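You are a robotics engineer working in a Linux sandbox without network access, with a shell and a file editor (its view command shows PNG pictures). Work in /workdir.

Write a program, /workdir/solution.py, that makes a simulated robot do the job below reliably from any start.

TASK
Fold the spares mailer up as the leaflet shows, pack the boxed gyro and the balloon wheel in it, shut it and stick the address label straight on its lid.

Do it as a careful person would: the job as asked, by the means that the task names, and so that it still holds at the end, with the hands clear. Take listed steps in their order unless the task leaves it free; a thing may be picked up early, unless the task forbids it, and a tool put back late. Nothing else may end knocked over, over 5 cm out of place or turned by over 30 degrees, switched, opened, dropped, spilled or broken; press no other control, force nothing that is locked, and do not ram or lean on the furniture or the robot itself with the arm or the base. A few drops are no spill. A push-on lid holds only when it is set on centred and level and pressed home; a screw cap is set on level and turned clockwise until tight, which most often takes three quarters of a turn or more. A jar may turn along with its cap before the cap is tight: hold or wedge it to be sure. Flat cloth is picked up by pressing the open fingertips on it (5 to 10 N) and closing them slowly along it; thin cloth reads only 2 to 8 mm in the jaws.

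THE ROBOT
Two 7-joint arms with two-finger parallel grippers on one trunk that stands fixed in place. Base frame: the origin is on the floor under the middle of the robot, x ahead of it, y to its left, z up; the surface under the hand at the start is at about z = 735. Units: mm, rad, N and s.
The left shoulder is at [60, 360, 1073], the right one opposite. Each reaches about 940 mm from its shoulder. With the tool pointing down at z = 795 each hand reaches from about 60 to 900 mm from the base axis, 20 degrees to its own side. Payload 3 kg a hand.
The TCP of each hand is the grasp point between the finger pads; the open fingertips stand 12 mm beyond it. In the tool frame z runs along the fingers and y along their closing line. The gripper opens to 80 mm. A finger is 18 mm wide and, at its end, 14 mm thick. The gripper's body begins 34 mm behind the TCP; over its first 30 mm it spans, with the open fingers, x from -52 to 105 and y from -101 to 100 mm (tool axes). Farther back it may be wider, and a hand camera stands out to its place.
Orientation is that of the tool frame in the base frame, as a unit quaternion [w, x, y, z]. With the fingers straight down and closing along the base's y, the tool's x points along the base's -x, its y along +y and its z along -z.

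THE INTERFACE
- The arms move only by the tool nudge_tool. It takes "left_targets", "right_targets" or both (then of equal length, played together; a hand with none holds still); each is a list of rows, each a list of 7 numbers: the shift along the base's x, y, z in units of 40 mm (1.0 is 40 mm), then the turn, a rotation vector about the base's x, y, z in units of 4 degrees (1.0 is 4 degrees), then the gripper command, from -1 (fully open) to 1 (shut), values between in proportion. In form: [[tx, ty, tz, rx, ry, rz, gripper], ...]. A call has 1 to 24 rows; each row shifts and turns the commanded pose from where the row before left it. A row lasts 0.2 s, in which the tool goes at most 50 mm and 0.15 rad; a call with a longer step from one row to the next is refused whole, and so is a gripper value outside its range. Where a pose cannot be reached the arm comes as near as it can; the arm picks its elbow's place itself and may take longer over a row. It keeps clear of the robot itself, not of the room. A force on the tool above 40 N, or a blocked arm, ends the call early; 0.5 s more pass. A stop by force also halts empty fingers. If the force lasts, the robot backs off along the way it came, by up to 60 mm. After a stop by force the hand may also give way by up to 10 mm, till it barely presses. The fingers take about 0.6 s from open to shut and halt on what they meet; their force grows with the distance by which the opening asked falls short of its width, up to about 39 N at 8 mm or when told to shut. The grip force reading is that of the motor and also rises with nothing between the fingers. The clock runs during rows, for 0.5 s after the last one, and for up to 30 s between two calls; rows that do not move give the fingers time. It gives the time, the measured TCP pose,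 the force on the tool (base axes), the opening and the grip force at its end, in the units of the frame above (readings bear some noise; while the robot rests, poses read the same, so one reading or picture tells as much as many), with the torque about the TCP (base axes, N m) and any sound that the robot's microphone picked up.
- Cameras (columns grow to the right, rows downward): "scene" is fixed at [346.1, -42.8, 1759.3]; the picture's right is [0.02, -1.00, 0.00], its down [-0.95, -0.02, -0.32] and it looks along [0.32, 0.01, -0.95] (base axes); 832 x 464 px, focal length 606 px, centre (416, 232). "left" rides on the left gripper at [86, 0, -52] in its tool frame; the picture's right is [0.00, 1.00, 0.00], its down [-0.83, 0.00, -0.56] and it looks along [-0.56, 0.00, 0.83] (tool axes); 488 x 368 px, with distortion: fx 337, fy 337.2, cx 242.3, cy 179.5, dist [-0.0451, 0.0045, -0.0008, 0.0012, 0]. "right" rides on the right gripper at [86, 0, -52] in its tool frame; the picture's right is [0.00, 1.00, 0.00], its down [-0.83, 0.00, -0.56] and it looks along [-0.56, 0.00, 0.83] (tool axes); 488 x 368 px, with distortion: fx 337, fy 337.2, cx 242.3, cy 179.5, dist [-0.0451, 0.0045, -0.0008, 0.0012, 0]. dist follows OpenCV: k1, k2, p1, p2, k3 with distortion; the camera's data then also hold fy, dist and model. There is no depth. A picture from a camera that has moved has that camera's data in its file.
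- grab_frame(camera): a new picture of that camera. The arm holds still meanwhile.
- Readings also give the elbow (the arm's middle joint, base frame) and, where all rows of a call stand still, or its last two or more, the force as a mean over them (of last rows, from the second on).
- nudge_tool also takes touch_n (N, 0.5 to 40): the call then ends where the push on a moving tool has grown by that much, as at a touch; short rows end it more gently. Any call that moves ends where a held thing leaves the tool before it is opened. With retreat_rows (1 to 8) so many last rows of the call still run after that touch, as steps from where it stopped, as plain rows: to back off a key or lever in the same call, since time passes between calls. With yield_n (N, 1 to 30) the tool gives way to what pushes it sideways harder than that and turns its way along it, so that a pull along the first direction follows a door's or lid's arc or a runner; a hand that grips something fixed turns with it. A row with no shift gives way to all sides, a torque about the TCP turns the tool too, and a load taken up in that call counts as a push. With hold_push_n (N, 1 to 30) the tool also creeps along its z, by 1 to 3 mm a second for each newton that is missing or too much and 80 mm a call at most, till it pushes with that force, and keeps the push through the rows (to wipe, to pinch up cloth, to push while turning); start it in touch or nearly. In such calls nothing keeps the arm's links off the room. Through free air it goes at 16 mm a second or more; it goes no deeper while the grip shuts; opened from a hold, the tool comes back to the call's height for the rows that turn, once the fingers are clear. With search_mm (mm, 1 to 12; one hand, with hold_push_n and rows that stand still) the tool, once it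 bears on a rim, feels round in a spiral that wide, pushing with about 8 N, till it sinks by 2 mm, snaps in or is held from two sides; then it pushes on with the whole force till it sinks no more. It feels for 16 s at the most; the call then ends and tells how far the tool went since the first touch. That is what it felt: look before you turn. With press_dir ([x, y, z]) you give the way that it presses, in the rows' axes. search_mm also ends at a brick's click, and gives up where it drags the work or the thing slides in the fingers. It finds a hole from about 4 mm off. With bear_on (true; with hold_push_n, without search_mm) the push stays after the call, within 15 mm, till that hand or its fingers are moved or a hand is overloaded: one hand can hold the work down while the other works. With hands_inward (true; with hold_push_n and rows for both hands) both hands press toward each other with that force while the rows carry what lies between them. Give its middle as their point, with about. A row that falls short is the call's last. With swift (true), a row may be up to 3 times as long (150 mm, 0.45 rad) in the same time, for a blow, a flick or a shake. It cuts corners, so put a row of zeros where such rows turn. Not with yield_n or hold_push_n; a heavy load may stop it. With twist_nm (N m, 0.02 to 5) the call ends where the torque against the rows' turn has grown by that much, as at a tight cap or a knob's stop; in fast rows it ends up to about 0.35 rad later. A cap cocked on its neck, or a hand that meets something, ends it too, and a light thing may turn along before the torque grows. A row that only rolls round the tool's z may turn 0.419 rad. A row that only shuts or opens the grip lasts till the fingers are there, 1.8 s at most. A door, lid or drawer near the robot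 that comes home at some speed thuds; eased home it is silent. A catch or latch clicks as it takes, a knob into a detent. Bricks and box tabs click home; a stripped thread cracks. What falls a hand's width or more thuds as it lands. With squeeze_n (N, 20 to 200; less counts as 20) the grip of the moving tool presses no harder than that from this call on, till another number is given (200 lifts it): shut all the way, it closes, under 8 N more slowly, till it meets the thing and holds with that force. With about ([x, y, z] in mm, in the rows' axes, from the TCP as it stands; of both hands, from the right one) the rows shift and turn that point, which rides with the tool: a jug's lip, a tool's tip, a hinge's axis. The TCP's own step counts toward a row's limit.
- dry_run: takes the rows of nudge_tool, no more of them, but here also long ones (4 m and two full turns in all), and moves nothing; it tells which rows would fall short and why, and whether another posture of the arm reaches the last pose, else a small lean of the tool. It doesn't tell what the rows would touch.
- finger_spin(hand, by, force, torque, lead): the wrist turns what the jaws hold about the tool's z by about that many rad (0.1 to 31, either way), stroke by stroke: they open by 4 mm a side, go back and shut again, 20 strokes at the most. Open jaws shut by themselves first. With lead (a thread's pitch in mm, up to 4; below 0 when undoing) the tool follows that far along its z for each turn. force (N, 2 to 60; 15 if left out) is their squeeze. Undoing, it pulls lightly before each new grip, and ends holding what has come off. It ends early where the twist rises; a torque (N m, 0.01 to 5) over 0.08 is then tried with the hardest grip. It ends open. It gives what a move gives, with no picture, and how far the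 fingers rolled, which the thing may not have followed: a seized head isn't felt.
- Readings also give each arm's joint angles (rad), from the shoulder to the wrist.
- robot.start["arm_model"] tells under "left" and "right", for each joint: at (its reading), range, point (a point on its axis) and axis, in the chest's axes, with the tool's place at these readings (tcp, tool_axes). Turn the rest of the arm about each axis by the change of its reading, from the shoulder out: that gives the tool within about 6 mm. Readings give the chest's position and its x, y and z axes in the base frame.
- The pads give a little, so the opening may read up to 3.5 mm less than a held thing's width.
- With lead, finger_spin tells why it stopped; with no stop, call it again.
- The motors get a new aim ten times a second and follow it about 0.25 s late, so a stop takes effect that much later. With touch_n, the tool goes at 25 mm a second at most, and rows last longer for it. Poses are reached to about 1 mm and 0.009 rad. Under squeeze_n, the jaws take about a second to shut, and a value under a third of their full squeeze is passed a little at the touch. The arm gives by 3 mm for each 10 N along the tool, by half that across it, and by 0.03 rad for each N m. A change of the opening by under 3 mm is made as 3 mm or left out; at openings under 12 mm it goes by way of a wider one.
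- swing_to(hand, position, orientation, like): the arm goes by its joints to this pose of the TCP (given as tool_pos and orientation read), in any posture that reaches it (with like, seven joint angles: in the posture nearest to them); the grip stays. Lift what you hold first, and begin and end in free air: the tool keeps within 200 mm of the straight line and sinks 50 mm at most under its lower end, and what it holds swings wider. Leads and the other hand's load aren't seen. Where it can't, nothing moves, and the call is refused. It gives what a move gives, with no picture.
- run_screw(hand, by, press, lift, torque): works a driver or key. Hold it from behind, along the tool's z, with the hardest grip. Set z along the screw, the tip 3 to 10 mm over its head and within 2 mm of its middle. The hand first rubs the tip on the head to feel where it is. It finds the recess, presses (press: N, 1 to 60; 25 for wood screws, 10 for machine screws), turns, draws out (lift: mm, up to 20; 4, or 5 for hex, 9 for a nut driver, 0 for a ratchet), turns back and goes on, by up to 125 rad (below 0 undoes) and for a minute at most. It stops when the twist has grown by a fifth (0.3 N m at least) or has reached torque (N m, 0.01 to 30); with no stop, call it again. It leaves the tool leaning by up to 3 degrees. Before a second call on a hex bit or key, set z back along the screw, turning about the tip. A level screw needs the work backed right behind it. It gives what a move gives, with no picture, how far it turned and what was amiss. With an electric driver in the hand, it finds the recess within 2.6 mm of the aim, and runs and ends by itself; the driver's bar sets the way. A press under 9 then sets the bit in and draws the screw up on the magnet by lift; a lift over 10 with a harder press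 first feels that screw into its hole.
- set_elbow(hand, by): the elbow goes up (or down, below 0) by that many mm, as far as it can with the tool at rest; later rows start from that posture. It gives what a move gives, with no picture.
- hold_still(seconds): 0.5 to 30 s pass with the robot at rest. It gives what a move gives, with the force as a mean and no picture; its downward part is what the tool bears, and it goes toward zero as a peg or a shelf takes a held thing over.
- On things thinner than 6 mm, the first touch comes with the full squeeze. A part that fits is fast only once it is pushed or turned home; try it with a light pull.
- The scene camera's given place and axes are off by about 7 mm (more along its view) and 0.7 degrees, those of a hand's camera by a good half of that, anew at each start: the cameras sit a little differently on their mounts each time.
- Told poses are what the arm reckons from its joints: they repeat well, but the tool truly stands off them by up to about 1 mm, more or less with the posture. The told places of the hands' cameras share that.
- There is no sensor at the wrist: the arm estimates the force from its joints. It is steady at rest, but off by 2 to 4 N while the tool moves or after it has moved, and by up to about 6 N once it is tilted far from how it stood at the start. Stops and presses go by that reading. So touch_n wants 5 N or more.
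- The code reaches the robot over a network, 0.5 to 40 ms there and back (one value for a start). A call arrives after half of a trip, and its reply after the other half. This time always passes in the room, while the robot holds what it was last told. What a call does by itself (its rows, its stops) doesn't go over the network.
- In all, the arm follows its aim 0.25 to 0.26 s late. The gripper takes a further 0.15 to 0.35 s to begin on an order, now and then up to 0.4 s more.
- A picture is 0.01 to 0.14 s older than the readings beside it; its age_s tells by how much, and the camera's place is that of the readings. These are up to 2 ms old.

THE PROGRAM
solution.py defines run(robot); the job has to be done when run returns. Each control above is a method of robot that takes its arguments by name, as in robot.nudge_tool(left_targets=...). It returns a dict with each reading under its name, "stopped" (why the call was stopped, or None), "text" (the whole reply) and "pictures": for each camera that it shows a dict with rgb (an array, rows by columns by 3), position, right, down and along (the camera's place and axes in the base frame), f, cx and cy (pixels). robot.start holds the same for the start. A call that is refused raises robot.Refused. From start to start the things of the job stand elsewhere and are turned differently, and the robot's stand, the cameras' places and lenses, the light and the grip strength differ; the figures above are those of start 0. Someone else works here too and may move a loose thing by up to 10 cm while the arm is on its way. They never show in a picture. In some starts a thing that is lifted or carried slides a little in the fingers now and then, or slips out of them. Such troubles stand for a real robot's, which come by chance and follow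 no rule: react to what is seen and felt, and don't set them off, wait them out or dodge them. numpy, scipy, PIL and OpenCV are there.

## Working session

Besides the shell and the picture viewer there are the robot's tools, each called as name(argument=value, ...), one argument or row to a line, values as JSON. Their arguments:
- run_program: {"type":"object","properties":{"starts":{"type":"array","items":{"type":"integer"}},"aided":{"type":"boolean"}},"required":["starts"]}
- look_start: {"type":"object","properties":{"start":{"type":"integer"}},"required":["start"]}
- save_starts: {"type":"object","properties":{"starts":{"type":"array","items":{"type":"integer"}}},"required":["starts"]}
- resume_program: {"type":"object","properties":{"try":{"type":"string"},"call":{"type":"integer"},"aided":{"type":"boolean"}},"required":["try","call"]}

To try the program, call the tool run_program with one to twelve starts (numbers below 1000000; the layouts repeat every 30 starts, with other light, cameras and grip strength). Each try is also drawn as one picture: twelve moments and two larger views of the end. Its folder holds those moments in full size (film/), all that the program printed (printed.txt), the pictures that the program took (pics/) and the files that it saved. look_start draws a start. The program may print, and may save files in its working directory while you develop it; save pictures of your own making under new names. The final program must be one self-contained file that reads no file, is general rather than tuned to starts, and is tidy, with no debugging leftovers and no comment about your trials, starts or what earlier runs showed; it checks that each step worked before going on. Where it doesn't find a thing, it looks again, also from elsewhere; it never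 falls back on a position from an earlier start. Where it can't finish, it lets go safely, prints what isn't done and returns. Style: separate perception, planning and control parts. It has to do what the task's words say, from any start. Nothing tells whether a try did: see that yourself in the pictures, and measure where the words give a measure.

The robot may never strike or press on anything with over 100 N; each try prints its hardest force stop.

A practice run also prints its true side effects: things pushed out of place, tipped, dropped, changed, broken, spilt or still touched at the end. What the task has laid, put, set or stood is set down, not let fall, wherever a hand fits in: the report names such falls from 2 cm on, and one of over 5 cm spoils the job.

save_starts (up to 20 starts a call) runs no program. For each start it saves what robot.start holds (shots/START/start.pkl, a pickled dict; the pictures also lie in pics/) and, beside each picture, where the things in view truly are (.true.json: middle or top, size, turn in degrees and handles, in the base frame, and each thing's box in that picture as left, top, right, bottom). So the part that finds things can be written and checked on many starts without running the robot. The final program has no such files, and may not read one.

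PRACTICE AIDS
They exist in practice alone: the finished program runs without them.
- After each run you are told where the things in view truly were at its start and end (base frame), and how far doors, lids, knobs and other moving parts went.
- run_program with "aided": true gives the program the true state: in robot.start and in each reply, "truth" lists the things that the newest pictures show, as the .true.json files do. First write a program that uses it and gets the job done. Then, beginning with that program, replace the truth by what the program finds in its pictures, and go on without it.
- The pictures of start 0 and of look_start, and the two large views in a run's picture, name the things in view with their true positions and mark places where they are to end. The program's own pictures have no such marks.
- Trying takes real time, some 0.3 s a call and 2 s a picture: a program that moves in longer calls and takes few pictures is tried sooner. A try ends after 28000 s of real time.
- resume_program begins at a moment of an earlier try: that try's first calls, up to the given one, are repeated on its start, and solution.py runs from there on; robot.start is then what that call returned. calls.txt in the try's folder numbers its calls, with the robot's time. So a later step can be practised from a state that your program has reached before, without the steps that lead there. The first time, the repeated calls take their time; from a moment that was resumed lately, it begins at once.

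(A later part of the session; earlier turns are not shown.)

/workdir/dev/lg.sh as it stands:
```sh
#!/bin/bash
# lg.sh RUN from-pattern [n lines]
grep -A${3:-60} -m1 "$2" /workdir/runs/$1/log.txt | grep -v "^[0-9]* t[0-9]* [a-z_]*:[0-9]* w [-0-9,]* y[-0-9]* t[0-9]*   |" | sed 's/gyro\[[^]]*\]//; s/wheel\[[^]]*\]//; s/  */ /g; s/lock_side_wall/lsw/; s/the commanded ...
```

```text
truly, at the end (base frame, mm): address label middle [537.0, -91.0, 806.0], turned -87.0 degrees; spares mailer left wall top middle [530.0, 26.0, 807.0], turned to 89.9 degrees (shut 90.0, open 0.0); spares mailer right wall top middle [541.0, -165.0, 807.0], turned to 89.3 degrees (shut 90.0, open 0.0); spares mailer left lid wing middle [531.0, 13.0, 783.0], turned to 103.2 degrees (shut 90.0, open 0.0); spares mailer left outer wall middle [529.0, 29.0, 778.0], turned to 89.5 degrees (shut 90.0, open 0.0); spares mailer right lid wing middle [541.0, -152.0, 783.0], turned to 101.4 degrees (shut 90.0, open 0.0); spares mailer left inner wall middle [530.0, 22.0, 778.0], turned to 89.4 degrees (shut 90.0, open 0.0); spares mailer right outer wall middle [541.0, -168.0, 778.0], turned to 89.5 degrees (shut 90.0, open 0.0); spares mailer right inner wall middle [541.0, -161.0, 778.0], turned to 90.0 degrees (shut 90.0, open 0.0); spares mailer lid middle [536.0, -69.0, 804.0], turned to 91.5 degrees (shut 90.0, open 0.0); spares mailer back wall middle [591.0, -66.0, 778.0], turned to 90.9 degrees (shut 90.0, open 0.0); spares mailer front wall middle [479.0, -73.0, 777.0], turned to 89.4 degrees (shut 90.0, open 0.0); spares mailer tuck flap middle [482.0, -73.0, 776.0], turned to 88.0 degrees (shut 90.0, open 0.0); black project board middle [644.0, -73.0, 741.0], turned -90.0 degrees; label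 feeder middle [692.0, -418.0, 784.0], turned -90.0 degrees
truly, parts that move: spares mailer right inner wall turns from 90 (shut) to 0 (open) degrees: -0 at the start, -0 to 108.5 on the way, 90 at the end; spares mailer right wall top turns from 90 (shut) to 0 (open) degrees: -0 at the start, -0.1 to 98.9 on the way, 89.3 at the end; spares mailer right outer wall turns from 90 (shut) to 0 (open) degrees: 0 at the start, 0 to 90.5 on the way, 89.5 at the end; spares mailer left inner wall turns from 90 (shut) to 0 (open) degrees: -0 at the start, -0 to 107 on the way, 89.4 at the end; spares mailer right front ear turns from 90 (shut) to 0 (open) degrees: -0 at the start, -0 to 161.9 on the way, 89.5 at the end; spares mailer right back ear turns from 90 (shut) to 0 (open) degrees: 0 at the start, -33.1 to 158.7 on the way, 89.5 at the end; spares mailer left wall top turns from 90 (shut) to 0 (open) degrees: -0 at the start, -0 to 94.5 on the way, 89.9 at the end; spares mailer left front ear turns from 90 (shut) to 0 (open) degrees: -0 at the start, -0 to 163 on the way, 89.7 at the end
The mailer is packed, shut and labelled.

start 26: the program ran to its end; ended at 656 s after 394 calls; force stops 0; side effects: none; picture: runs/079_start26/film.png
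truly, at the start (base frame, mm): spares mailer middle [570.0, 56.0, 748.0], turned -90.0 degrees; boxed gyro middle [723.0, 313.0, 755.0], turned -8.0 degrees; spares mailer inside top [574.0, 56.0, 750.0], turned -90.0 degrees; balloon wheel middle [552.0, 371.0, 755.0], turned 86.0 degrees; address label middle [658.0, -289.0, 822.0], turned -90.0 degrees; spares mailer right wall top middle [571.0, -104.0, 748.0], turned to -0.0 degrees (shut 90.0, open 0.0); spares mailer right outer wall middle [570.0, -72.0, 748.0], turned to 0.0 degrees (shut 90.0, open 0.0); spares mailer right inner wall middle [571.0, -136.0, 748.0], turned to -0.0 degrees (shut 90.0, open 0.0); spares mailer right front ear middle [486.0, -65.0, 748.0], turned to -0.0 degrees (shut 90.0, open 0.0); spares mailer right back ear middle [655.0, -64.0, 748.0], turned to 0.0 degrees (shut 90.0, open 0.0); spares mailer front wall middle [484.0, 55.0, 748.0], turned to 0.0 degrees (shut 90.0, open 0.0); spares mailer left inner wall middle [568.0, 247.0, 748.0], turned to -0.0 degrees (shut 90.0, open 0.0); spares mailer left wall top middle [569.0, 216.0, 748.0], turned to -0.0 degrees (shut 90.0, open 0.0); spares mailer left front ear middle [485.0, 175.0, 748.0], turned to -0.0 degrees (shut 90.0, open 0.0); spares mailer back wall middle [655.0, 56.0, 748.0], turned to -0.0 degrees (shut 90.0, open 0.0); black project board middle [653.0, 56.0, 741.0], turned -90.0 degrees
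truly, at the end (base frame, mm): address label middle [543.0, 37.0, 806.0], turned -87.0 degrees; spares mailer left wall top middle [535.0, 154.0, 807.0], turned to 90.2 degrees (shut 90.0, open 0.0); spares mailer right wall top middle [547.0, -36.0, 807.0], turned to 88.7 degrees (shut 90.0, open 0.0); spares mailer left lid wing middle [536.0, 141.0, 783.0], turned to 103.2 degrees (shut 90.0, open 0.0); spares mailer left outer wall middle [535.0, 157.0, 778.0], turned to 89.5 degrees (shut 90.0, open 0.0); spares mailer left inner wall middle [535.0, 150.0, 778.0], turned to 89.1 degrees (shut 90.0, open 0.0); spares mailer right lid wing middle [547.0, -23.0, 783.0], turned to 101.5 degrees (shut 90.0, open 0.0); spares mailer right outer wall middle [547.0, -39.0, 778.0], turned to 89.5 degrees (shut 90.0, open 0.0); spares mailer right inner wall middle [547.0, -32.0, 778.0], turned to 90.5 degrees (shut 90.0, open 0.0); spares mailer lid middle [542.0, 59.0, 804.0], turned to 91.5 degrees (shut 90.0, open 0.0); spares mailer back wall middle [597.0, 63.0, 778.0], turned to 90.9 degrees (shut 90.0, open 0.0); spares mailer tuck flap middle [487.0, 56.0, 776.0], turned to 88.0 degrees (shut 90.0, open 0.0); spares mailer front wall middle [484.0, 56.0, 777.0], turned to 89.4 degrees (shut 90.0, open 0.0); black project board middle [653.0, 56.0, 741.0], turned -90.0 degrees; label feeder middle [698.0, -288.0, 784.0], turned -90.0 degrees
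truly, parts that move: spares mailer right wall top turns from 90 (shut) to 0 (open) degrees: -0 at the start, -0 to 91.4 on the way, 88.7 at the end; spares mailer right outer wall turns from 90 (shut) to 0 (open) degrees: 0 at the start, 0 to 90.6 on the way, 89.5 at the end; spares mailer right inner wall turns from 90 (shut) to 0 (open) degrees: -0 at the start, -0 to 136.2 on the way, 90.5 at the end; spares mailer right front ear turns from 90 (shut) to 0 (open) degrees: -0 at the start, -0 to 164.5 on the way, 89.5 at the end; spares mailer right back ear turns from 90 (shut) to 0 (open) degrees: 0 at the start, -34 to 158.9 on the way, 89.5 at the end; spares mailer front wall turns from 90 (shut) to 0 (open) degrees: 0 at the start, 0 to 92.2 on the way, 89.4 at the end; spares mailer left inner wall turns from 90 (shut) to 0 (open) degrees: -0 at the start, -0 to 109.5 on the way, 89.1 at the end; spares mailer left wall top turns from 90 (shut) to 0 (open) degrees: -0 at the start, -0 to 98.3 on the way, 90.2 at the end
The mailer is packed, shut and labelled.

start 5: the program ran to its end; ended at 653 s after 387 calls; force stops 0; side effects: none; picture: runs/079_start5/film.png
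truly, at the start (base frame, mm): spares mailer middle [569.0, 26.0, 748.0], turned -90.0 degrees; boxed gyro middle [691.0, 300.0, 755.0], turned 54.0 degrees; spares mailer inside top [573.0, 26.0, 750.0], turned -90.0 degrees; balloon wheel middle [541.0, 395.0, 755.0], turned -177.0 degrees; address label middle [653.0, -319.0, 822.0], turned -90.0 degrees; label feeder middle [691.0, -319.0, 784.0], turned -90.0 degrees; spares mailer left inner wall middle [570.0, 218.0, 748.0], turned to -0.0 degrees (shut 90.0, open 0.0); spares mailer right inner wall middle [568.0, -165.0, 748.0], turned to -0.0 degrees (shut 90.0, open 0.0); spares mailer right back ear middle [652.0, -94.0, 748.0], turned to 0.0 degrees (shut 90.0, open 0.0); spares mailer right wall top middle [568.0, -133.0, 748.0], turned to -0.0 degrees (shut 90.0, open 0.0); spares mailer left wall top middle [569.0, 186.0, 748.0], turned to -0.0 degrees (shut 90.0, open 0.0); spares mailer right outer wall middle [568.0, -101.0, 748.0], turned to 0.0 degrees (shut 90.0, open 0.0); spares mailer right lid wing middle [739.0, -83.0, 748.0], turned to 0.0 degrees (shut 90.0, open 0.0); spares mailer left front ear middle [485.0, 147.0, 748.0], turned to -0.0 degrees (shut 90.0, open 0.0); spares mailer left outer wall middle [569.0, 154.0, 748.0], turned to 0.0 degrees (shut 90.0, open 0.0); spares mailer left back ear middle [653.0, 146.0, 748.0], turned to 0.0 degrees (shut 90.0, open 0.0)
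truly, at the end (base frame, mm): address label middle [541.0, 13.0, 806.0], turned -88.0 degrees; spares mailer left wall top middle [536.0, 128.0, 807.0], turned to 89.5 degrees (shut 90.0, open 0.0); spares mailer right wall top middle [544.0, -62.0, 807.0], turned to 89.4 degrees (shut 90.0, open 0.0); spares mailer left lid wing middle [537.0, 115.0, 783.0], turned to 103.3 degrees (shut 90.0, open 0.0); spares mailer left outer wall middle [536.0, 132.0, 778.0], turned to 89.5 degrees (shut 90.0, open 0.0); spares mailer right lid wing middle [544.0, -50.0, 783.0], turned to 101.4 degrees (shut 90.0, open 0.0); spares mailer left inner wall middle [536.0, 124.0, 778.0], turned to 89.8 degrees (shut 90.0, open 0.0); spares mailer right outer wall middle [544.0, -65.0, 778.0], turned to 89.5 degrees (shut 90.0, open 0.0); spares mailer right inner wall middle [543.0, -58.0, 778.0], turned to 89.8 degrees (shut 90.0, open 0.0); spares mailer lid middle [540.0, 33.0, 804.0], turned to 91.5 degrees (shut 90.0, open 0.0); spares mailer back wall middle [596.0, 35.0, 778.0], turned to 90.9 degrees (shut 90.0, open 0.0); spares mailer tuck flap middle [486.0, 31.0, 776.0], turned to 88.0 degrees (shut 90.0, open 0.0); spares mailer front wall middle [483.0, 31.0, 777.0], turned to 89.3 degrees (shut 90.0, open 0.0); black project board middle [652.0, 26.0, 741.0], turned -90.0 degrees; label feeder middle [694.0, -319.0, 784.0], turned -90.0 degrees
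truly, parts that move: spares mailer left inner wall turns from 90 (shut) to 0 (open) degrees: -0 at the start, -0 to 132 on the way, 89.8 at the end; spares mailer right inner wall turns from 90 (shut) to 0 (open) degrees: -0 at the start, -0 to 109.5 on the way, 89.8 at the end; spares mailer right back ear turns from 90 (shut) to 0 (open) degrees: 0 at the start, -33.5 to 161.9 on the way, 89.5 at the end; spares mailer right wall top turns from 90 (shut) to 0 (open) degrees: -0 at the start, -0.1 to 98 on the way, 89.4 at the end; spares mailer left wall top turns from 90 (shut) to 0 (open) degrees: -0 at the start, -0.1 to 91.3 on the way, 89.5 at the end; spares mailer right outer wall turns from 90 (shut) to 0 (open) degrees: 0 at the start, 0 to 90.5 on the way, 89.5 at the end; spares mailer right lid wing turns from 90 (shut) to 0 (open) degrees: 0 at the start, 0 to 172 on the way, 101.4 at the end; spares mailer left front ear turns from 90 (shut) to 0 (open) degrees: -0 at the start, -0 to 162.1 on the way, 89.8 at the end
The mailer is packed, shut and labelled.

start 11: the program ran to its end; ended at 650 s after 394 calls; force stops 0; side effects: none; picture: runs/079_start11/film.png
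truly, at the start (base frame, mm): spares mailer middle [565.0, -52.0, 748.0], turned -89.0 degrees; boxed gyro middle [722.0, 215.0, 755.0], turned 144.0 degrees; spares mailer inside top [569.0, -52.0, 750.0], turned -89.0 degrees; balloon wheel middle [573.0, 301.0, 755.0], turned -17.0 degrees; address label middle [655.0, -396.0, 822.0], turned -89.0 degrees; spares mailer left inner wall middle [562.0, 139.0, 748.0], turned to -0.0 degrees (shut 90.0, open 0.0); spares mailer left wall top middle [563.0, 108.0, 748.0], turned to -0.0 degrees (shut 90.0, open 0.0); spares mailer left outer wall middle [563.0, 75.0, 748.0], turned to 0.0 degrees (shut 90.0, open 0.0); spares mailer left back ear middle [647.0, 69.0, 748.0], turned to 0.0 degrees (shut 90.0, open 0.0); spares mailer right front ear middle [482.0, -173.0, 748.0], turned to -0.0 degrees (shut 90.0, open 0.0); spares mailer right outer wall middle [566.0, -180.0, 748.0], turned to 0.0 degrees (shut 90.0, open 0.0); spares mailer right wall top middle [567.0, -212.0, 748.0], turned to -0.0 degrees (shut 90.0, open 0.0); spares mailer right inner wall middle [567.0, -244.0, 748.0], turned to -0.0 degrees (shut 90.0, open 0.0); spares mailer left front ear middle [479.0, 67.0, 748.0], turned to -0.0 degrees (shut 90.0, open 0.0); spares mailer front wall middle [479.0, -53.0, 748.0], turned to 0.0 degrees (shut 90.0, open 0.0); spares mailer left lid wing middle [734.0, 58.0, 748.0], turned to 0.0 degrees (shut 90.0, open 0.0)
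truly, at the end (base frame, mm): address label middle [533.0, -67.0, 806.0], turned -88.0 degrees; spares mailer left wall top middle [529.0, 49.0, 807.0], turned to 89.7 degrees (shut 90.0, open 0.0); spares mailer right wall top middle [536.0, -142.0, 807.0], turned to 88.7 degrees (shut 90.0, open 0.0); spares mailer left lid wing middle [530.0, 36.0, 783.0], turned to 103.3 degrees (shut 90.0, open 0.0); spares mailer right lid wing middle [537.0, -129.0, 783.0], turned to 101.6 degrees (shut 90.0, open 0.0); spares mailer left outer wall middle [529.0, 52.0, 778.0], turned to 89.5 degrees (shut 90.0, open 0.0); spares mailer right outer wall middle [537.0, -145.0, 778.0], turned to 89.5 degrees (shut 90.0, open 0.0); spares mailer left inner wall middle [529.0, 45.0, 778.0], turned to 89.6 degrees (shut 90.0, open 0.0); spares mailer right inner wall middle [536.0, -138.0, 778.0], turned to 90.6 degrees (shut 90.0, open 0.0); spares mailer lid middle [533.0, -46.0, 804.0], turned to 91.5 degrees (shut 90.0, open 0.0); spares mailer back wall middle [589.0, -44.0, 778.0], turned to 90.9 degrees (shut 90.0, open 0.0); spares mailer front wall middle [476.0, -49.0, 777.0], turned to 89.3 degrees (shut 90.0, open 0.0); spares mailer tuck flap middle [479.0, -49.0, 776.0], turned to 88.0 degrees (shut 90.0, open 0.0); black project board middle [648.0, -51.0, 741.0], turned -89.0 degrees; label feeder middle [697.0, -395.0, 784.0], turned -90.0 degrees
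truly, parts that move: spares mailer left inner wall turns from 90 (shut) to 0 (open) degrees: -0 at the start, -0 to 109.4 on the way, 89.6 at the end; spares mailer left wall top turns from 90 (shut) to 0 (open) degrees: -0 at the start, -0 to 98.5 on the way, 89.7 at the end; spares mailer left outer wall turns from 90 (shut) to 0 (open) degrees: 0 at the start, 0 to 90.5 on the way, 89.5 at the end; spares mailer left back ear turns from 90 (shut) to 0 (open) degrees: 0 at the start, -58.9 to 159.9 on the way, 89.5 at the end; spares mailer right front ear turns from 90 (shut) to 0 (open) degrees: -0 at the start, -0 to 162.4 on the way, 89.5 at the end; spares mailer right outer wall turns from 90 (shut) to 0 (open) degrees: 0 at the start, -0.3 to 90.5 on the way, 89.5 at the end; spares mailer right wall top turns from 90 (shut) to 0 (open) degrees: -0 at the start, -0.1 to 90.9 on the way, 88.7 at the end; spares mailer right inner wall turns from 90 (shut) to 0 (open) degrees: -0 at the start, -0 to 133.5 on the way, 90.6 at the end
The mailer is packed, shut and labelled.

start 13: the program ran to its end; ended at 563 s after 329 calls; force stops 1, the hardest at 40 N; side effects: none; picture: runs/079_start13/film.png
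truly, at the start (base frame, mm): spares mailer middle [567.0, -55.0, 748.0], turned -90.0 degrees; boxed gyro middle [726.0, 163.0, 755.0], turned 7.0 degrees; spares mailer inside top [571.0, -55.0, 750.0], turned -90.0 degrees; balloon wheel middle [681.0, 299.0, 755.0], turned -44.0 degrees; address label middle [656.0, -400.0, 822.0], turned -90.0 degrees; spares mailer right inner wall middle [569.0, -247.0, 748.0], turned to -0.0 degrees (shut 90.0, open 0.0); spares mailer right wall top middle [568.0, -215.0, 748.0], turned to -0.0 degrees (shut 90.0, open 0.0); spares mailer right outer wall middle [568.0, -183.0, 748.0], turned to 0.0 degrees (shut 90.0, open 0.0); spares mailer left inner wall middle [566.0, 137.0, 748.0], turned to -0.0 degrees (shut 90.0, open 0.0); spares mailer right front ear middle [484.0, -176.0, 748.0], turned to -0.0 degrees (shut 90.0, open 0.0); spares mailer left wall top middle [566.0, 105.0, 748.0], turned to -0.0 degrees (shut 90.0, open 0.0); label feeder middle [694.0, -399.0, 784.0], turned -90.0 degrees; spares mailer left front ear middle [482.0, 64.0, 748.0], turned to -0.0 degrees (shut 90.0, open 0.0); spares mailer left outer wall middle [566.0, 72.0, 748.0], turned to 0.0 degrees (shut 90.0, open 0.0); spares mailer right back ear middle [652.0, -174.0, 748.0], turned to 0.0 degrees (shut 90.0, open 0.0); spares mailer left back ear middle [651.0, 65.0, 748.0], turned to 0.0 degrees (shut 90.0, open 0.0)
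truly, at the end (base frame, mm): spares mailer middle [542.0, -53.0, 748.0], turned -85.0 degrees; boxed gyro middle [546.0, -89.0, 758.0], turned 5.0 degrees; balloon wheel middle [540.0, -16.0, 758.0], turned -41.0 degrees; address label middle [656.0, -400.0, 822.0], turned -90.0 degrees; spares mailer right lid wing middle [547.0, -135.0, 824.0], turned to 101.6 degrees (shut 90.0, open 0.0); spares mailer left lid wing middle [533.0, 29.0, 824.0], turned to 103.2 degrees (shut 90.0, open 0.0); spares mailer tuck flap middle [486.0, -58.0, 865.0], turned to 56.9 degrees (shut 90.0, open 0.0); spares mailer right wall top middle [550.0, -148.0, 807.0], turned to 88.9 degrees (shut 90.0, open 0.0); spares mailer left wall top middle [533.0, 42.0, 807.0], turned to 90.2 degrees (shut 90.0, open 0.0); spares mailer lid middle [553.0, -52.0, 840.0], turned to 51.3 degrees (shut 90.0, open 0.0); spares mailer right outer wall middle [550.0, -151.0, 778.0], turned to 89.5 degrees (shut 90.0, open 0.0); spares mailer left outer wall middle [533.0, 45.0, 778.0], turned to 89.5 degrees (shut 90.0, open 0.0); spares mailer left inner wall middle [534.0, 38.0, 778.0], turned to 89.1 degrees (shut 90.0, open 0.0); spares mailer front wall middle [486.0, -58.0, 777.0], turned to 90.7 degrees (shut 90.0, open 0.0); spares mailer back wall middle [597.0, -48.0, 778.0], turned to 91.1 degrees (shut 90.0, open 0.0); black project board middle [651.0, -55.0, 741.0], turned -90.0 degrees
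truly, parts that move: spares mailer right inner wall turns from 90 (shut) to 0 (open) degrees: -0 at the start, -0 to 109.1 on the way, 90.4 at the end; spares mailer right wall top turns from 90 (shut) to 0 (open) degrees: -0 at the start, -0.1 to 98.9 on the way, 88.9 at the end; spares mailer right outer wall turns from 90 (shut) to 0 (open) degrees: 0 at the start, -0.8 to 90.5 on the way, 89.5 at the end; spares mailer left inner wall turns from 90 (shut) to 0 (open) degrees: -0 at the start, -0 to 109.2 on the way, 89.1 at the end; spares mailer right front ear turns from 90 (shut) to 0 (open) degrees: -0 at the start, -0 to 165 on the way, 89.5 at the end; spares mailer left wall top turns from 90 (shut) to 0 (open) degrees: -0 at the start, -0 to 98.5 on the way, 90.2 at the end; spares mailer left front ear turns from 90 (shut) to 0 (open) degrees: -0 at the start, -0 to 163.4 on the way, 89.8 at the end; spares mailer left outer wall turns from 90 (shut) to 0 (open) degrees: 0 at the start, 0 to 90.5 on the way, 89.5 at the end
Stopped while shutting the lid: the lid does not stay shut.
Not done: shutting the lid, peeling the label, sticking the label on

start 4: the program ran to its end; ended at 668 s after 401 calls; force stops 0; side effects: none; picture: runs/079_start4/film.png
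truly, at the start (base frame, mm): spares mailer middle [572.0, -120.0, 748.0], turned -90.0 degrees; boxed gyro middle [691.0, 137.0, 755.0], turned -103.0 degrees; spares mailer inside top [576.0, -120.0, 750.0], turned -90.0 degrees; balloon wheel middle [607.0, 246.0, 755.0], turned -101.0 degrees; address label middle [658.0, -465.0, 822.0], turned -90.0 degrees; spares mailer right front ear middle [488.0, -240.0, 748.0], turned to -0.0 degrees (shut 90.0, open 0.0); spares mailer right wall top middle [572.0, -280.0, 748.0], turned to -0.0 degrees (shut 90.0, open 0.0); spares mailer right inner wall middle [572.0, -312.0, 748.0], turned to -0.0 degrees (shut 90.0, open 0.0); spares mailer right outer wall middle [572.0, -248.0, 748.0], turned to 0.0 degrees (shut 90.0, open 0.0); spares mailer front wall middle [487.0, -120.0, 748.0], turned to 0.0 degrees (shut 90.0, open 0.0); spares mailer right back ear middle [656.0, -240.0, 748.0], turned to 0.0 degrees (shut 90.0, open 0.0); spares mailer left inner wall middle [572.0, 72.0, 748.0], turned to -0.0 degrees (shut 90.0, open 0.0); spares mailer back wall middle [658.0, -120.0, 748.0], turned to -0.0 degrees (shut 90.0, open 0.0); black project board middle [655.0, -120.0, 741.0], turned -90.0 degrees; label feeder middle [696.0, -465.0, 784.0], turned -90.0 degrees; spares mailer left wall top middle [572.0, 40.0, 748.0], turned to -0.0 degrees (shut 90.0, open 0.0)
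truly, at the end (base frame, mm): spares mailer middle [541.0, -114.0, 748.0], turned -88.0 degrees; address label middle [544.0, -136.0, 806.0], turned -88.0 degrees; spares mailer left wall top middle [538.0, -19.0, 807.0], turned to 88.8 degrees (shut 90.0, open 0.0); spares mailer right wall top middle [544.0, -209.0, 807.0], turned to 88.9 degrees (shut 90.0, open 0.0); spares mailer left lid wing middle [539.0, -32.0, 783.0], turned to 103.3 degrees (shut 90.0, open 0.0); spares mailer left outer wall middle [538.0, -15.0, 778.0], turned to 89.5 degrees (shut 90.0, open 0.0); spares mailer left inner wall middle [538.0, -23.0, 778.0], turned to 90.5 degrees (shut 90.0, open 0.0); spares mailer right lid wing middle [544.0, -197.0, 783.0], turned to 101.6 degrees (shut 90.0, open 0.0); spares mailer right outer wall middle [544.0, -212.0, 778.0], turned to 89.5 degrees (shut 90.0, open 0.0); spares mailer right inner wall middle [544.0, -205.0, 778.0], turned to 90.4 degrees (shut 90.0, open 0.0); spares mailer lid middle [541.0, -114.0, 804.0], turned to 91.5 degrees (shut 90.0, open 0.0); spares mailer back wall middle [597.0, -112.0, 778.0], turned to 90.9 degrees (shut 90.0, open 0.0); spares mailer tuck flap middle [487.0, -116.0, 776.0], turned to 88.0 degrees (shut 90.0, open 0.0); spares mailer front wall middle [484.0, -116.0, 777.0], turned to 89.3 degrees (shut 90.0, open 0.0); black project board middle [656.0, -120.0, 741.0], turned -90.0 degrees; label feeder middle [700.0, -465.0, 784.0], turned -90.0 degrees
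truly, parts that move: spares mailer right front ear turns from 90 (shut) to 0 (open) degrees: -0 at the start, -0 to 164.2 on the way, 89.5 at the end; spares mailer right wall top turns from 90 (shut) to 0 (open) degrees: -0 at the start, -0.1 to 98 on the way, 88.9 at the end; spares mailer right inner wall turns from 90 (shut) to 0 (open) degrees: -0 at the start, -0 to 109 on the way, 90.4 at the end; spares mailer right outer wall turns from 90 (shut) to 0 (open) degrees: 0 at the start, -0.1 to 90.5 on the way, 89.5 at the end; spares mailer front wall turns from 90 (shut) to 0 (open) degrees: 0 at the start, 0 to 91.4 on the way, 89.3 at the end; spares mailer right back ear turns from 90 (shut) to 0 (open) degrees: 0 at the start, -32.9 to 160.9 on the way, 89.5 at the end; spares mailer left inner wall turns from 90 (shut) to 0 (open) degrees: -0 at the start, -0 to 135.8 on the way, 90.5 at the end; spares mailer back wall turns from 90 (shut) to 0 (open) degrees: -0 at the start, -0 to 155.2 on the way, 90.9 at the end
The mailer is packed, shut and labelled.

start 6: the program ran to its end; ended at 672 s after 398 calls; force stops 0; side effects: none; picture: runs/079_start6/film.png
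truly, at the start (base frame, mm): spares mailer middle [572.0, -120.0, 748.0], turned -90.0 degrees; boxed gyro middle [692.0, 196.0, 755.0], turned 37.0 degrees; spares mailer inside top [576.0, -120.0, 750.0], turned -90.0 degrees; balloon wheel middle [517.0, 231.0, 755.0], turned -177.0 degrees; address label middle [658.0, -465.0, 822.0], turned -90.0 degrees; spares mailer right front ear middle [488.0, -240.0, 748.0], turned to -0.0 degrees (shut 90.0, open 0.0); spares mailer right outer wall middle [572.0, -248.0, 748.0], turned to 0.0 degrees (shut 90.0, open 0.0); spares mailer right wall top middle [572.0, -280.0, 748.0], turned to -0.0 degrees (shut 90.0, open 0.0); spares mailer right inner wall middle [572.0, -312.0, 748.0], turned to -0.0 degrees (shut 90.0, open 0.0); spares mailer right back ear middle [656.0, -240.0, 748.0], turned to 0.0 degrees (shut 90.0, open 0.0); spares mailer front wall middle [487.0, -120.0, 748.0], turned to 0.0 degrees (shut 90.0, open 0.0); spares mailer back wall middle [658.0, -120.0, 748.0], turned to -0.0 degrees (shut 90.0, open 0.0); black project board middle [655.0, -120.0, 741.0], turned -90.0 degrees; spares mailer left inner wall middle [572.0, 72.0, 748.0], turned to -0.0 degrees (shut 90.0, open 0.0); spares mailer left wall top middle [572.0, 40.0, 748.0], turned to -0.0 degrees (shut 90.0, open 0.0); spares mailer right lid wing middle [742.0, -228.0, 748.0], turned to 0.0 degrees (shut 90.0, open 0.0)
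truly, at the end (base frame, mm): address label middle [543.0, -131.0, 806.0], turned -89.0 degrees; spares mailer right wall top middle [542.0, -208.0, 807.0], turned to 88.7 degrees (shut 90.0, open 0.0); spares mailer left wall top middle [539.0, -17.0, 807.0], turned to 89.1 degrees (shut 90.0, open 0.0); spares mailer right lid wing middle [543.0, -195.0, 783.0], turned to 101.5 degrees (shut 90.0, open 0.0); spares mailer left lid wing middle [540.0, -31.0, 783.0], turned to 103.2 degrees (shut 90.0, open 0.0); spares mailer right outer wall middle [542.0, -211.0, 778.0], turned to 89.5 degrees (shut 90.0, open 0.0); spares mailer left outer wall middle [539.0, -14.0, 778.0], turned to 89.5 degrees (shut 90.0, open 0.0); spares mailer right inner wall middle [542.0, -204.0, 778.0], turned to 90.6 degrees (shut 90.0, open 0.0); spares mailer left inner wall middle [539.0, -21.0, 778.0], turned to 90.1 degrees (shut 90.0, open 0.0); spares mailer lid middle [541.0, -113.0, 804.0], turned to 91.5 degrees (shut 90.0, open 0.0); spares mailer back wall middle [597.0, -112.0, 778.0], turned to 90.9 degrees (shut 90.0, open 0.0); spares mailer tuck flap middle [487.0, -114.0, 776.0], turned to 88.0 degrees (shut 90.0, open 0.0); spares mailer front wall middle [484.0, -114.0, 777.0], turned to 89.4 degrees (shut 90.0, open 0.0); black project board middle [656.0, -120.0, 741.0], turned -90.0 degrees; label feeder middle [702.0, -465.0, 784.0], turned -90.0 degrees
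truly, parts that move: spares mailer right front ear turns from 90 (shut) to 0 (open) degrees: -0 at the start, -0 to 165.1 on the way, 89.5 at the end; spares mailer right outer wall turns from 90 (shut) to 0 (open) degrees: 0 at the start, 0 to 90.6 on the way, 89.5 at the end; spares mailer right wall top turns from 90 (shut) to 0 (open) degrees: -0 at the start, -0 to 91.1 on the way, 88.7 at the end; spares mailer right inner wall turns from 90 (shut) to 0 (open) degrees: -0 at the start, -0 to 134.9 on the way, 90.6 at the end; spares mailer right back ear turns from 90 (shut) to 0 (open) degrees: 0 at the start, -32.7 to 157.5 on the way, 89.5 at the end; spares mailer front wall turns from 90 (shut) to 0 (open) degrees: 0 at the start, 0 to 92 on the way, 89.4 at the end; spares mailer back wall turns from 90 (shut) to 0 (open) degrees: -0 at the start, -0 to 155.1 on the way, 90.9 at the end; spares mailer left inner wall turns from 90 (shut) to 0 (open) degrees: -0 at the start, -0 to 136.5 on the way, 90.1 at the end
The mailer is packed, shut and labelled.
```

```bash
cd /workdir
mkdir -p tmp/bak079; cp src/*.py tmp/bak079/; dev/lg.sh 079_start13 "== creasing the wings" 80; grep -h STOP runs/079_*/log.txt | grep -v "left the tool" | cut -c1-260
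```

```text
== creasing the wings after call 254
255 t447 crease_wings:3 l 531,-43,748 y0 t0 | l[1,2,1] w80 s-3 r[-2,-3,0] w80 
256 t448 crease_wings:3 l 531,-43,748 y0 t0 | l[0,3,2] w80 s-2 r[-3,-2,2] w80 
257 t450 crease_wings:4 lr 531,-43,748 y0 t0 | l[0,2,0] w80 s-1 r[-2,-1,2] w80 s71 
 FIT mailer [259, 260] err [-0.3 -0.8 0.6] sup 0.54 n126 x=530.7(0.2) y=-43.8(0.3) yaw=0.6(0.2) lid=-23.4(0.8)
261 t453 crease_wings:7 r 531,-43,748 y0 t0 | l[0,2,1] w80 r[-1,-1,2] w80 s40 
262 t456 crease_wings:8 lr 531,-43,748 y0 t0 | l[-2,1,-1] w66 s-0 r[-3,0,2] w80 s42 
263 t458 crease_wings:9 r 531,-43,748 y0 t0 | l[-2,1,-2] w66 r[-2,0,0] w80 s41 
264 t460 crease_wings:9 r 539,-44,748 y1 t0 lid=-19 T=17 | l[-2,1,-2] w66 r[-2,0,4] w3 s42 
265 t461 crease_wings:9 r 527,-45,750 y1 t2 lid=-11 T=8 | l[-2,1,-2] w66 r[-1,0,1] w3 s40 
266 t463 crease_wings:10 l 526,-44,750 y1 t2 | l[0,0,-1] w66 s0 r[-1,0,2] w3 
267 t466 crease_wings:10 l 522,-48,751 y1 t1 Lw=93 lid=-13 T=10 | l[0,1,-2] w66 s4 r[-2,-3,1] w3 
268 t467 crease_wings:10 l 534,-45,750 y0 t1 Lw=155 lid=-7 T=5 | l[-2,3,-1] w21 s5 r[1,-1,3] w3 
269 t469 crease_wings:10 l 533,-46,750 y1 t1 Lw=172 | l[-2,2,0] w5 s6 r[0,-2,2] w3 
270 t469 crease_wings:10 l 533,-46,750 y1 t1 | l[-2,2,0] w5 s6 r[0,-2,1] w3 
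271 t471 crease_wings:12 r 535,-48,750 y3 t1 | l[0,0,1] w5 r[-1,1,2] w60 s40 
272 t472 crease_wings:13 l 534,-48,748 y3 t0 | l[1,-2,7] w5 s6 r[-1,1,2] w60 
273 t474 crease_wings:14 r 535,-48,748 y3 t0 | l[0,1,10] w5 r[-2,1,2] w66 s52 
274 t475 crease_wings:14 r 535,-48,748 y3 t0 | l[-1,3,11] w5 r[-1,-2,0] w66 s72 
275 t477 crease_wings:15 r 535,-48,748 y3 t0 | l[0,-1,9] w5 r[0,-2,0] w66 s21 
276 t478 crease_wings:16 r 535,-48,748 y3 t0 | l[0,-1,10] w5 r[-2,-2,2] w66 s23 
277 t481 crease_wings:16 r 533,-47,748 y2 t0 Rw=104 | l[0,0,8] w5 r[-2,-3,-1] w66 s30 
278 t483 crease_wings:16 r 535,-48,748 y4 t0 Rw=151 | l[0,0,8] w5 r[-1,-5,0] w21 s33 
279 t484 crease_wings:16 r 531,-46,749 y1 t0 Rw=172 | l[-2,0,8] w5 r[0,-5,0] w6 s32 
280 t485 crease_wings:16 r 531,-46,749 y1 t0 | l[-2,0,8] w5 r[0,-5,0] w6 s32 
281 t490 crease_wings:17 w 531,-46,749 y1 t0 | l[-1,0,8] w5 r[0,-5,0] w6 
282 t493 crease_wings:18 r 533,-47,748 y2 t0 Rw=102 | l[0,0,6] w5 r[-1,-2,-1] w67 s29 
283 t494 crease_wings:18 r 533,-47,748 y2 t0 | l[0,1,7] w5 r[-1,-1,0] w67 s27 
284 t496 crease_wings:19 r 533,-47,748 y2 t0 | l[0,0,7] w5 r[-1,-2,-2] w67 s80 
285 t499 crease_wings:20 r 533,-47,748 y2 t0 | l[-1,2,9] w5 r[-1,1,1] w70 s38 
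286 t500 crease_wings:21 r 533,-47,748 y2 t0 | l[-1,2,9] w5 r[0,-1,4] w70 s59 
287 t502 crease_wings:22 r 533,-48,748 y2 t0 | l[-1,2,10] w5 r[-2,0,1] w70 s59 
288 t505 crease_wings:22 r 532,-48,749 y2 t0 lid=-5 T=106 | l[-5,0,10] w5 r[2,-1,7] w70 s58 
289 t507 crease_wings:22 r 535,-49,748 y3 t0 | l[-2,2,7] w5 r[4,0,5] w38 s57 
290 t510 crease_wings:23 l 536,-49,748 y3 t0 Lw=104 | l[0,-3,-1] w66 s4 r[0,-1,5] w37 
291 t511 crease_wings:23 l 536,-49,748 y3 t0 | l[-2,-1,-1] w66 s3 r[0,-2,5] w37 
== shutting the lid after call 291
292 t513 shut_lid:2 l 536,-49,748 y3 t0 | l[0,2,0] w80 s-0 r[0,-1,4] w37 
295 t516 shut_lid:2 l 536,-49,748 y3 t0 | l[0,1,-1] w80 s-0 r[0,0,4] w37 
 FIT mailer [294, 297] err [-1.2 2.6 0. ] sup 0.88 n121 x=534.8(0.2) y=-46.4(0.3) yaw=3.0(0.2) lid=-4.0(3.0)
298 t521 shut_lid:4 l 536,-49,748 y3 t0 | l[2,0,0] w70 s2 r[-1,2,6] w37 
299 t524 shut_lid:4 l 536,-49,748 y3 t0 | l[-3,5,12] w70 s3 r[-1,2,5] w37 
300 t525 shut_lid:5 l 536,-49,748 y3 t0 | l[-4,5,15] w70 s3 r[-1,1,5] w37 
301 t526 shut_lid:5 l 536,-49,748 y3 t0 | l[-4,6,17] w70 s3 r[-1,1,5] w37 
302 t526 shut_lid:6 r 536,-49,748 y3 t0 lid=5 | l[-4,6,17] w70 r[0,3,6] w35 s56 
303 t528 shut_lid:6 r 536,-49,748 y3 t0 lid=25 | l[-4,6,17] w70 r[-2,0,6] w35 s53 
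304 t529 shut_lid:6 r 536,-49,748 y3 t0 lid=42 | l[-2,5,16] w70 r[0,2,5] w39 s49 
305 t530 shut_lid:6 r 536,-49,748 y3 t0 lid=50 T=109 | l[-3,5,17] w70 r[-6,-1,9] w39 s48 
306 t531 shut_lid:6 r 536,-49,748 y3 t0 lid=56 | l[-2,5,17] w70 r[-6,-2,7] w39 s48 
307 t532 shut_lid:6 r 538,-49,748 y4 t0 lid=60 T=103 | l[1,1,1] w70 r[0,-2,3] w42 s48 STOP stopped in row 1 (left hand): the force on the tool passed its limit at 40 N (t
308 t534 shut_lid:6 l 540,-49,748 y4 t0 T=99 | l[0,1,2] w70 s3 r[-2,0,3] w41 STOP stopped in row 2 (right hand): the held thing left the tool; 
309 t536 shut_lid:6 l 540,-49,748 y4 t0 | l[-7,4,25] w70 s3 r[-2,0,3] w41 
310 t537 shut_lid:6 r 541,-49,748 y4 t0 lid=62 | l[-4,3,22] w70 r[-7,-3,9] w41 s48 
311 t538 shut_lid:6 r 541,-49,748 y4 t0 T=101 | l[-4,4,22] w70 r[-4,-5,20] w41 s48 
312 t539 shut_lid:6 r 541,-49,748 y4 t0 | l[-4,4,22] w70 r[1,-6,28] w42 s48 
313 t543 shut_lid:6 r 541,-50,748 y4 t0 lid=84 T=62 | l[-4,4,22] w70 r[0,2,4] w76 s54 
314 t545 shut_lid:6 r 541,-50,748 y4 t0 lid=86 T=42 | l[-2,4,21] w70 r[-4,-4,21] w76 s53 
315 t548 shut_lid:7 w 541,-50,748 y4 t0 | l[-2,4,21] w70 r[-3,-4,20] w76 
316 t551 shut_lid:8 r 541,-50,748 y4 t0 lid=61 T=55 | l[-3,4,21] w70 r[-1,-2,3] w76 s54 
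317 t552 shut_lid:9 l 541,-50,748 y4 t0 | l[3,0,0] w70 s2 r[-1,-2,3] w76 
318 t554 shut_lid:11 lr 542,-53,748 y5 t0 | l[1,2,-1] w80 s-1 r[0,1,0] w80 s50 
322 t558 shut_lid:11 lr 542,-53,748 y5 t0 lid=51 T=57 | l[1,2,0] w80 s-1 r[-2,0,0] w80 s58 
 FIT mailer [320, 321, 324, 325] err [-1. -1.4 -0. ] sup 0.64 n301 x=541.0(0.1) y=-54.4(0.2) yaw=5.0(0.1)
326 t560 give_up:4 l 542,-53,748 y5 t0 | l[1,2,0] w80 s-1 r[-2,0,0] w80 
327 t562 give_up:5 l 542,-53,748 y5 t0 | l[0,2,-2] w80 s-1 r[-1,-1,1] w80 
328 t562 give_up:4 r 542,-53,748 y5 t0 | l[0,2,-2] w80 r[-1,-1,1] w80 s58 
329 t564 give_up:5 r 542,-53,748 y5 t0 | l[1,1,-1] w80 r[-1,0,-1] w80 s58 
END {'B': 90.2, 'F': 91.0, 'lid': 51.3, 'LBe': 91.0, 'RBe': 89.5, 'RFe': 89.5, 'Ri': 90.7, 'Ro': 90.5, 'Rt': 90.4, 'LFe': 91.0, 'Li': 88.8, 'Lo': 89.5, 'Lt': 90.5, 'T': 5
72 t123 raise_front_wall:11 r 588,-10,748 y3 t0   | l[0,0,3] w80 r[-1,-2,0] w44 s61  STOP stopped in row 3 (left hand): the force on the tool passed its limit at 40 N (the readings are from after the 
307 t532 shut_lid:6 r 538,-49,748 y4 t0 lid=60 T=103  gyro[542, -85, 758, 94, 0] wheel[538, -12, 758, 47, 0] | l[1,1,1] w70 r[0,-2,3] w42 s48  STOP stopped in row 1 (left hand): the force on the tool passed its limit at 40 N (the readings are from after the 
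73 t129 raise_front_wall:13 r 542,-24,749 y3 t0 F=91  | l[0,1,1] w80 r[1,2,1] w3 s62  STOP stopped in row 1 (left hand): the force on the tool passed its limit at 40 N (the readings are from after the 
```

```bash
cd /workdir; dev/lg.sh 079_start11 "== shutting" 32; grep -h heard runs/079_*/log.txt | grep -v lock_side | cut -c1-200
```

```text
== shutting the lid after call 302
303 t520 shut_lid:2 l 533,-45,748 y2 t0 T=108 | l[0,0,-1] w80 s-0 r[1,-1,1] w37 
306 t523 shut_lid:2 l 533,-45,748 y2 t0 | l[1,2,0] w80 s-0 r[1,-1,1] w37 
 FIT mailer [305, 308] err [-0.5 2.6 -0. ] sup 0.93 n125 x=532.5(0.2) y=-42.4(0.2) yaw=2.0(0.1) lid=-3.9(3.0)
309 t528 shut_lid:4 l 533,-45,748 y2 t0 | l[-2,0,0] w70 s3 r[1,0,1] w37 
310 t531 shut_lid:4 l 533,-45,748 y2 t0 | l[-3,4,12] w70 s3 r[1,0,1] w37 
311 t532 shut_lid:5 l 533,-45,748 y2 t0 | l[-4,4,17] w70 s3 r[1,0,1] w37 
312 t533 shut_lid:6 r 533,-45,748 y2 t0 lid=4 | l[-4,4,17] w70 r[1,0,2] w37 s56 
313 t534 shut_lid:6 r 533,-45,748 y2 t0 lid=24 | l[-4,4,17] w70 r[0,-2,3] w37 s53 
314 t536 shut_lid:6 r 533,-45,748 y2 t0 lid=42 T=110 | l[-4,4,16] w70 r[-3,-1,2] w37 s49 
315 t537 shut_lid:6 r 533,-45,748 y2 t0 lid=49 T=113 | l[-4,4,17] w70 r[-2,-2,4] w39 s48 
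316 t538 shut_lid:6 r 533,-45,748 y2 t0 lid=55 | l[-4,4,17] w70 r[-2,-2,2] w40 s48 
317 t539 shut_lid:6 r 533,-45,748 y2 t0 lid=60 | l[-4,4,17] w70 r[-3,-3,5] w40 s48 
318 t539 shut_lid:6 r 533,-45,748 y2 t0 lid=64 | l[-4,4,16] w70 r[-4,-2,4] w40 s48 
319 t540 shut_lid:6 r 533,-45,748 y2 t0 lid=68 T=109 | l[-4,4,16] w70 r[0,1,1] w40 s48 
320 t544 shut_lid:6 r 533,-45,748 y2 t0 lid=84 T=96 | l[-3,5,16] w70 r[3,1,2] w76 s53 
321 t546 shut_lid:6 r 533,-45,748 y2 t0 F=89 lid=91 T=88 | l[-3,4,15] w70 r[2,-1,3] w76 s53 
323 t550 shut_lid:8 r 533,-45,748 y2 t0 | l[-3,4,15] w70 r[-2,0,0] w76 s53 
324 t552 shut_lid:9 l 533,-45,748 y2 t0 | l[0,1,-1] w70 s2 r[-2,0,0] w76 
325 t555 shut_lid:11 lr 533,-45,748 y2 t0 | l[-2,0,-1] w80 s-1 r[1,0,0] w80 s49 
329 t558 shut_lid:11 lr 533,-45,748 y2 t0 | l[-3,0,0] w80 s-1 r[2,-1,-2] w80 s57 
 FIT mailer [327, 328, 331, 332] err [-0.2 -1.1 0.1] sup 0.64 n297 x=532.8(0.1) y=-46.1(0.2) yaw=2.1(0.1)
== peeling the label after call 332
333 t562 peel_label:6 l 533,-45,748 y2 t0 | l[0,1,-1] w80 s-3 r[1,-2,0] w80 
334 t563 peel_label:6 l 533,-45,748 y2 t0 | l[1,0,0] w80 s-2 r[0,0,0] w80 
335 t566 peel_label:7 l 533,-45,748 y2 t0 | l[-1,1,0] w80 s3 r[0,-1,0] w80 
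336 t569 peel_label:9 r 533,-45,748 y2 t0 | l[-1,0,-1] w80 r[0,-1,0] w80 s43 
```

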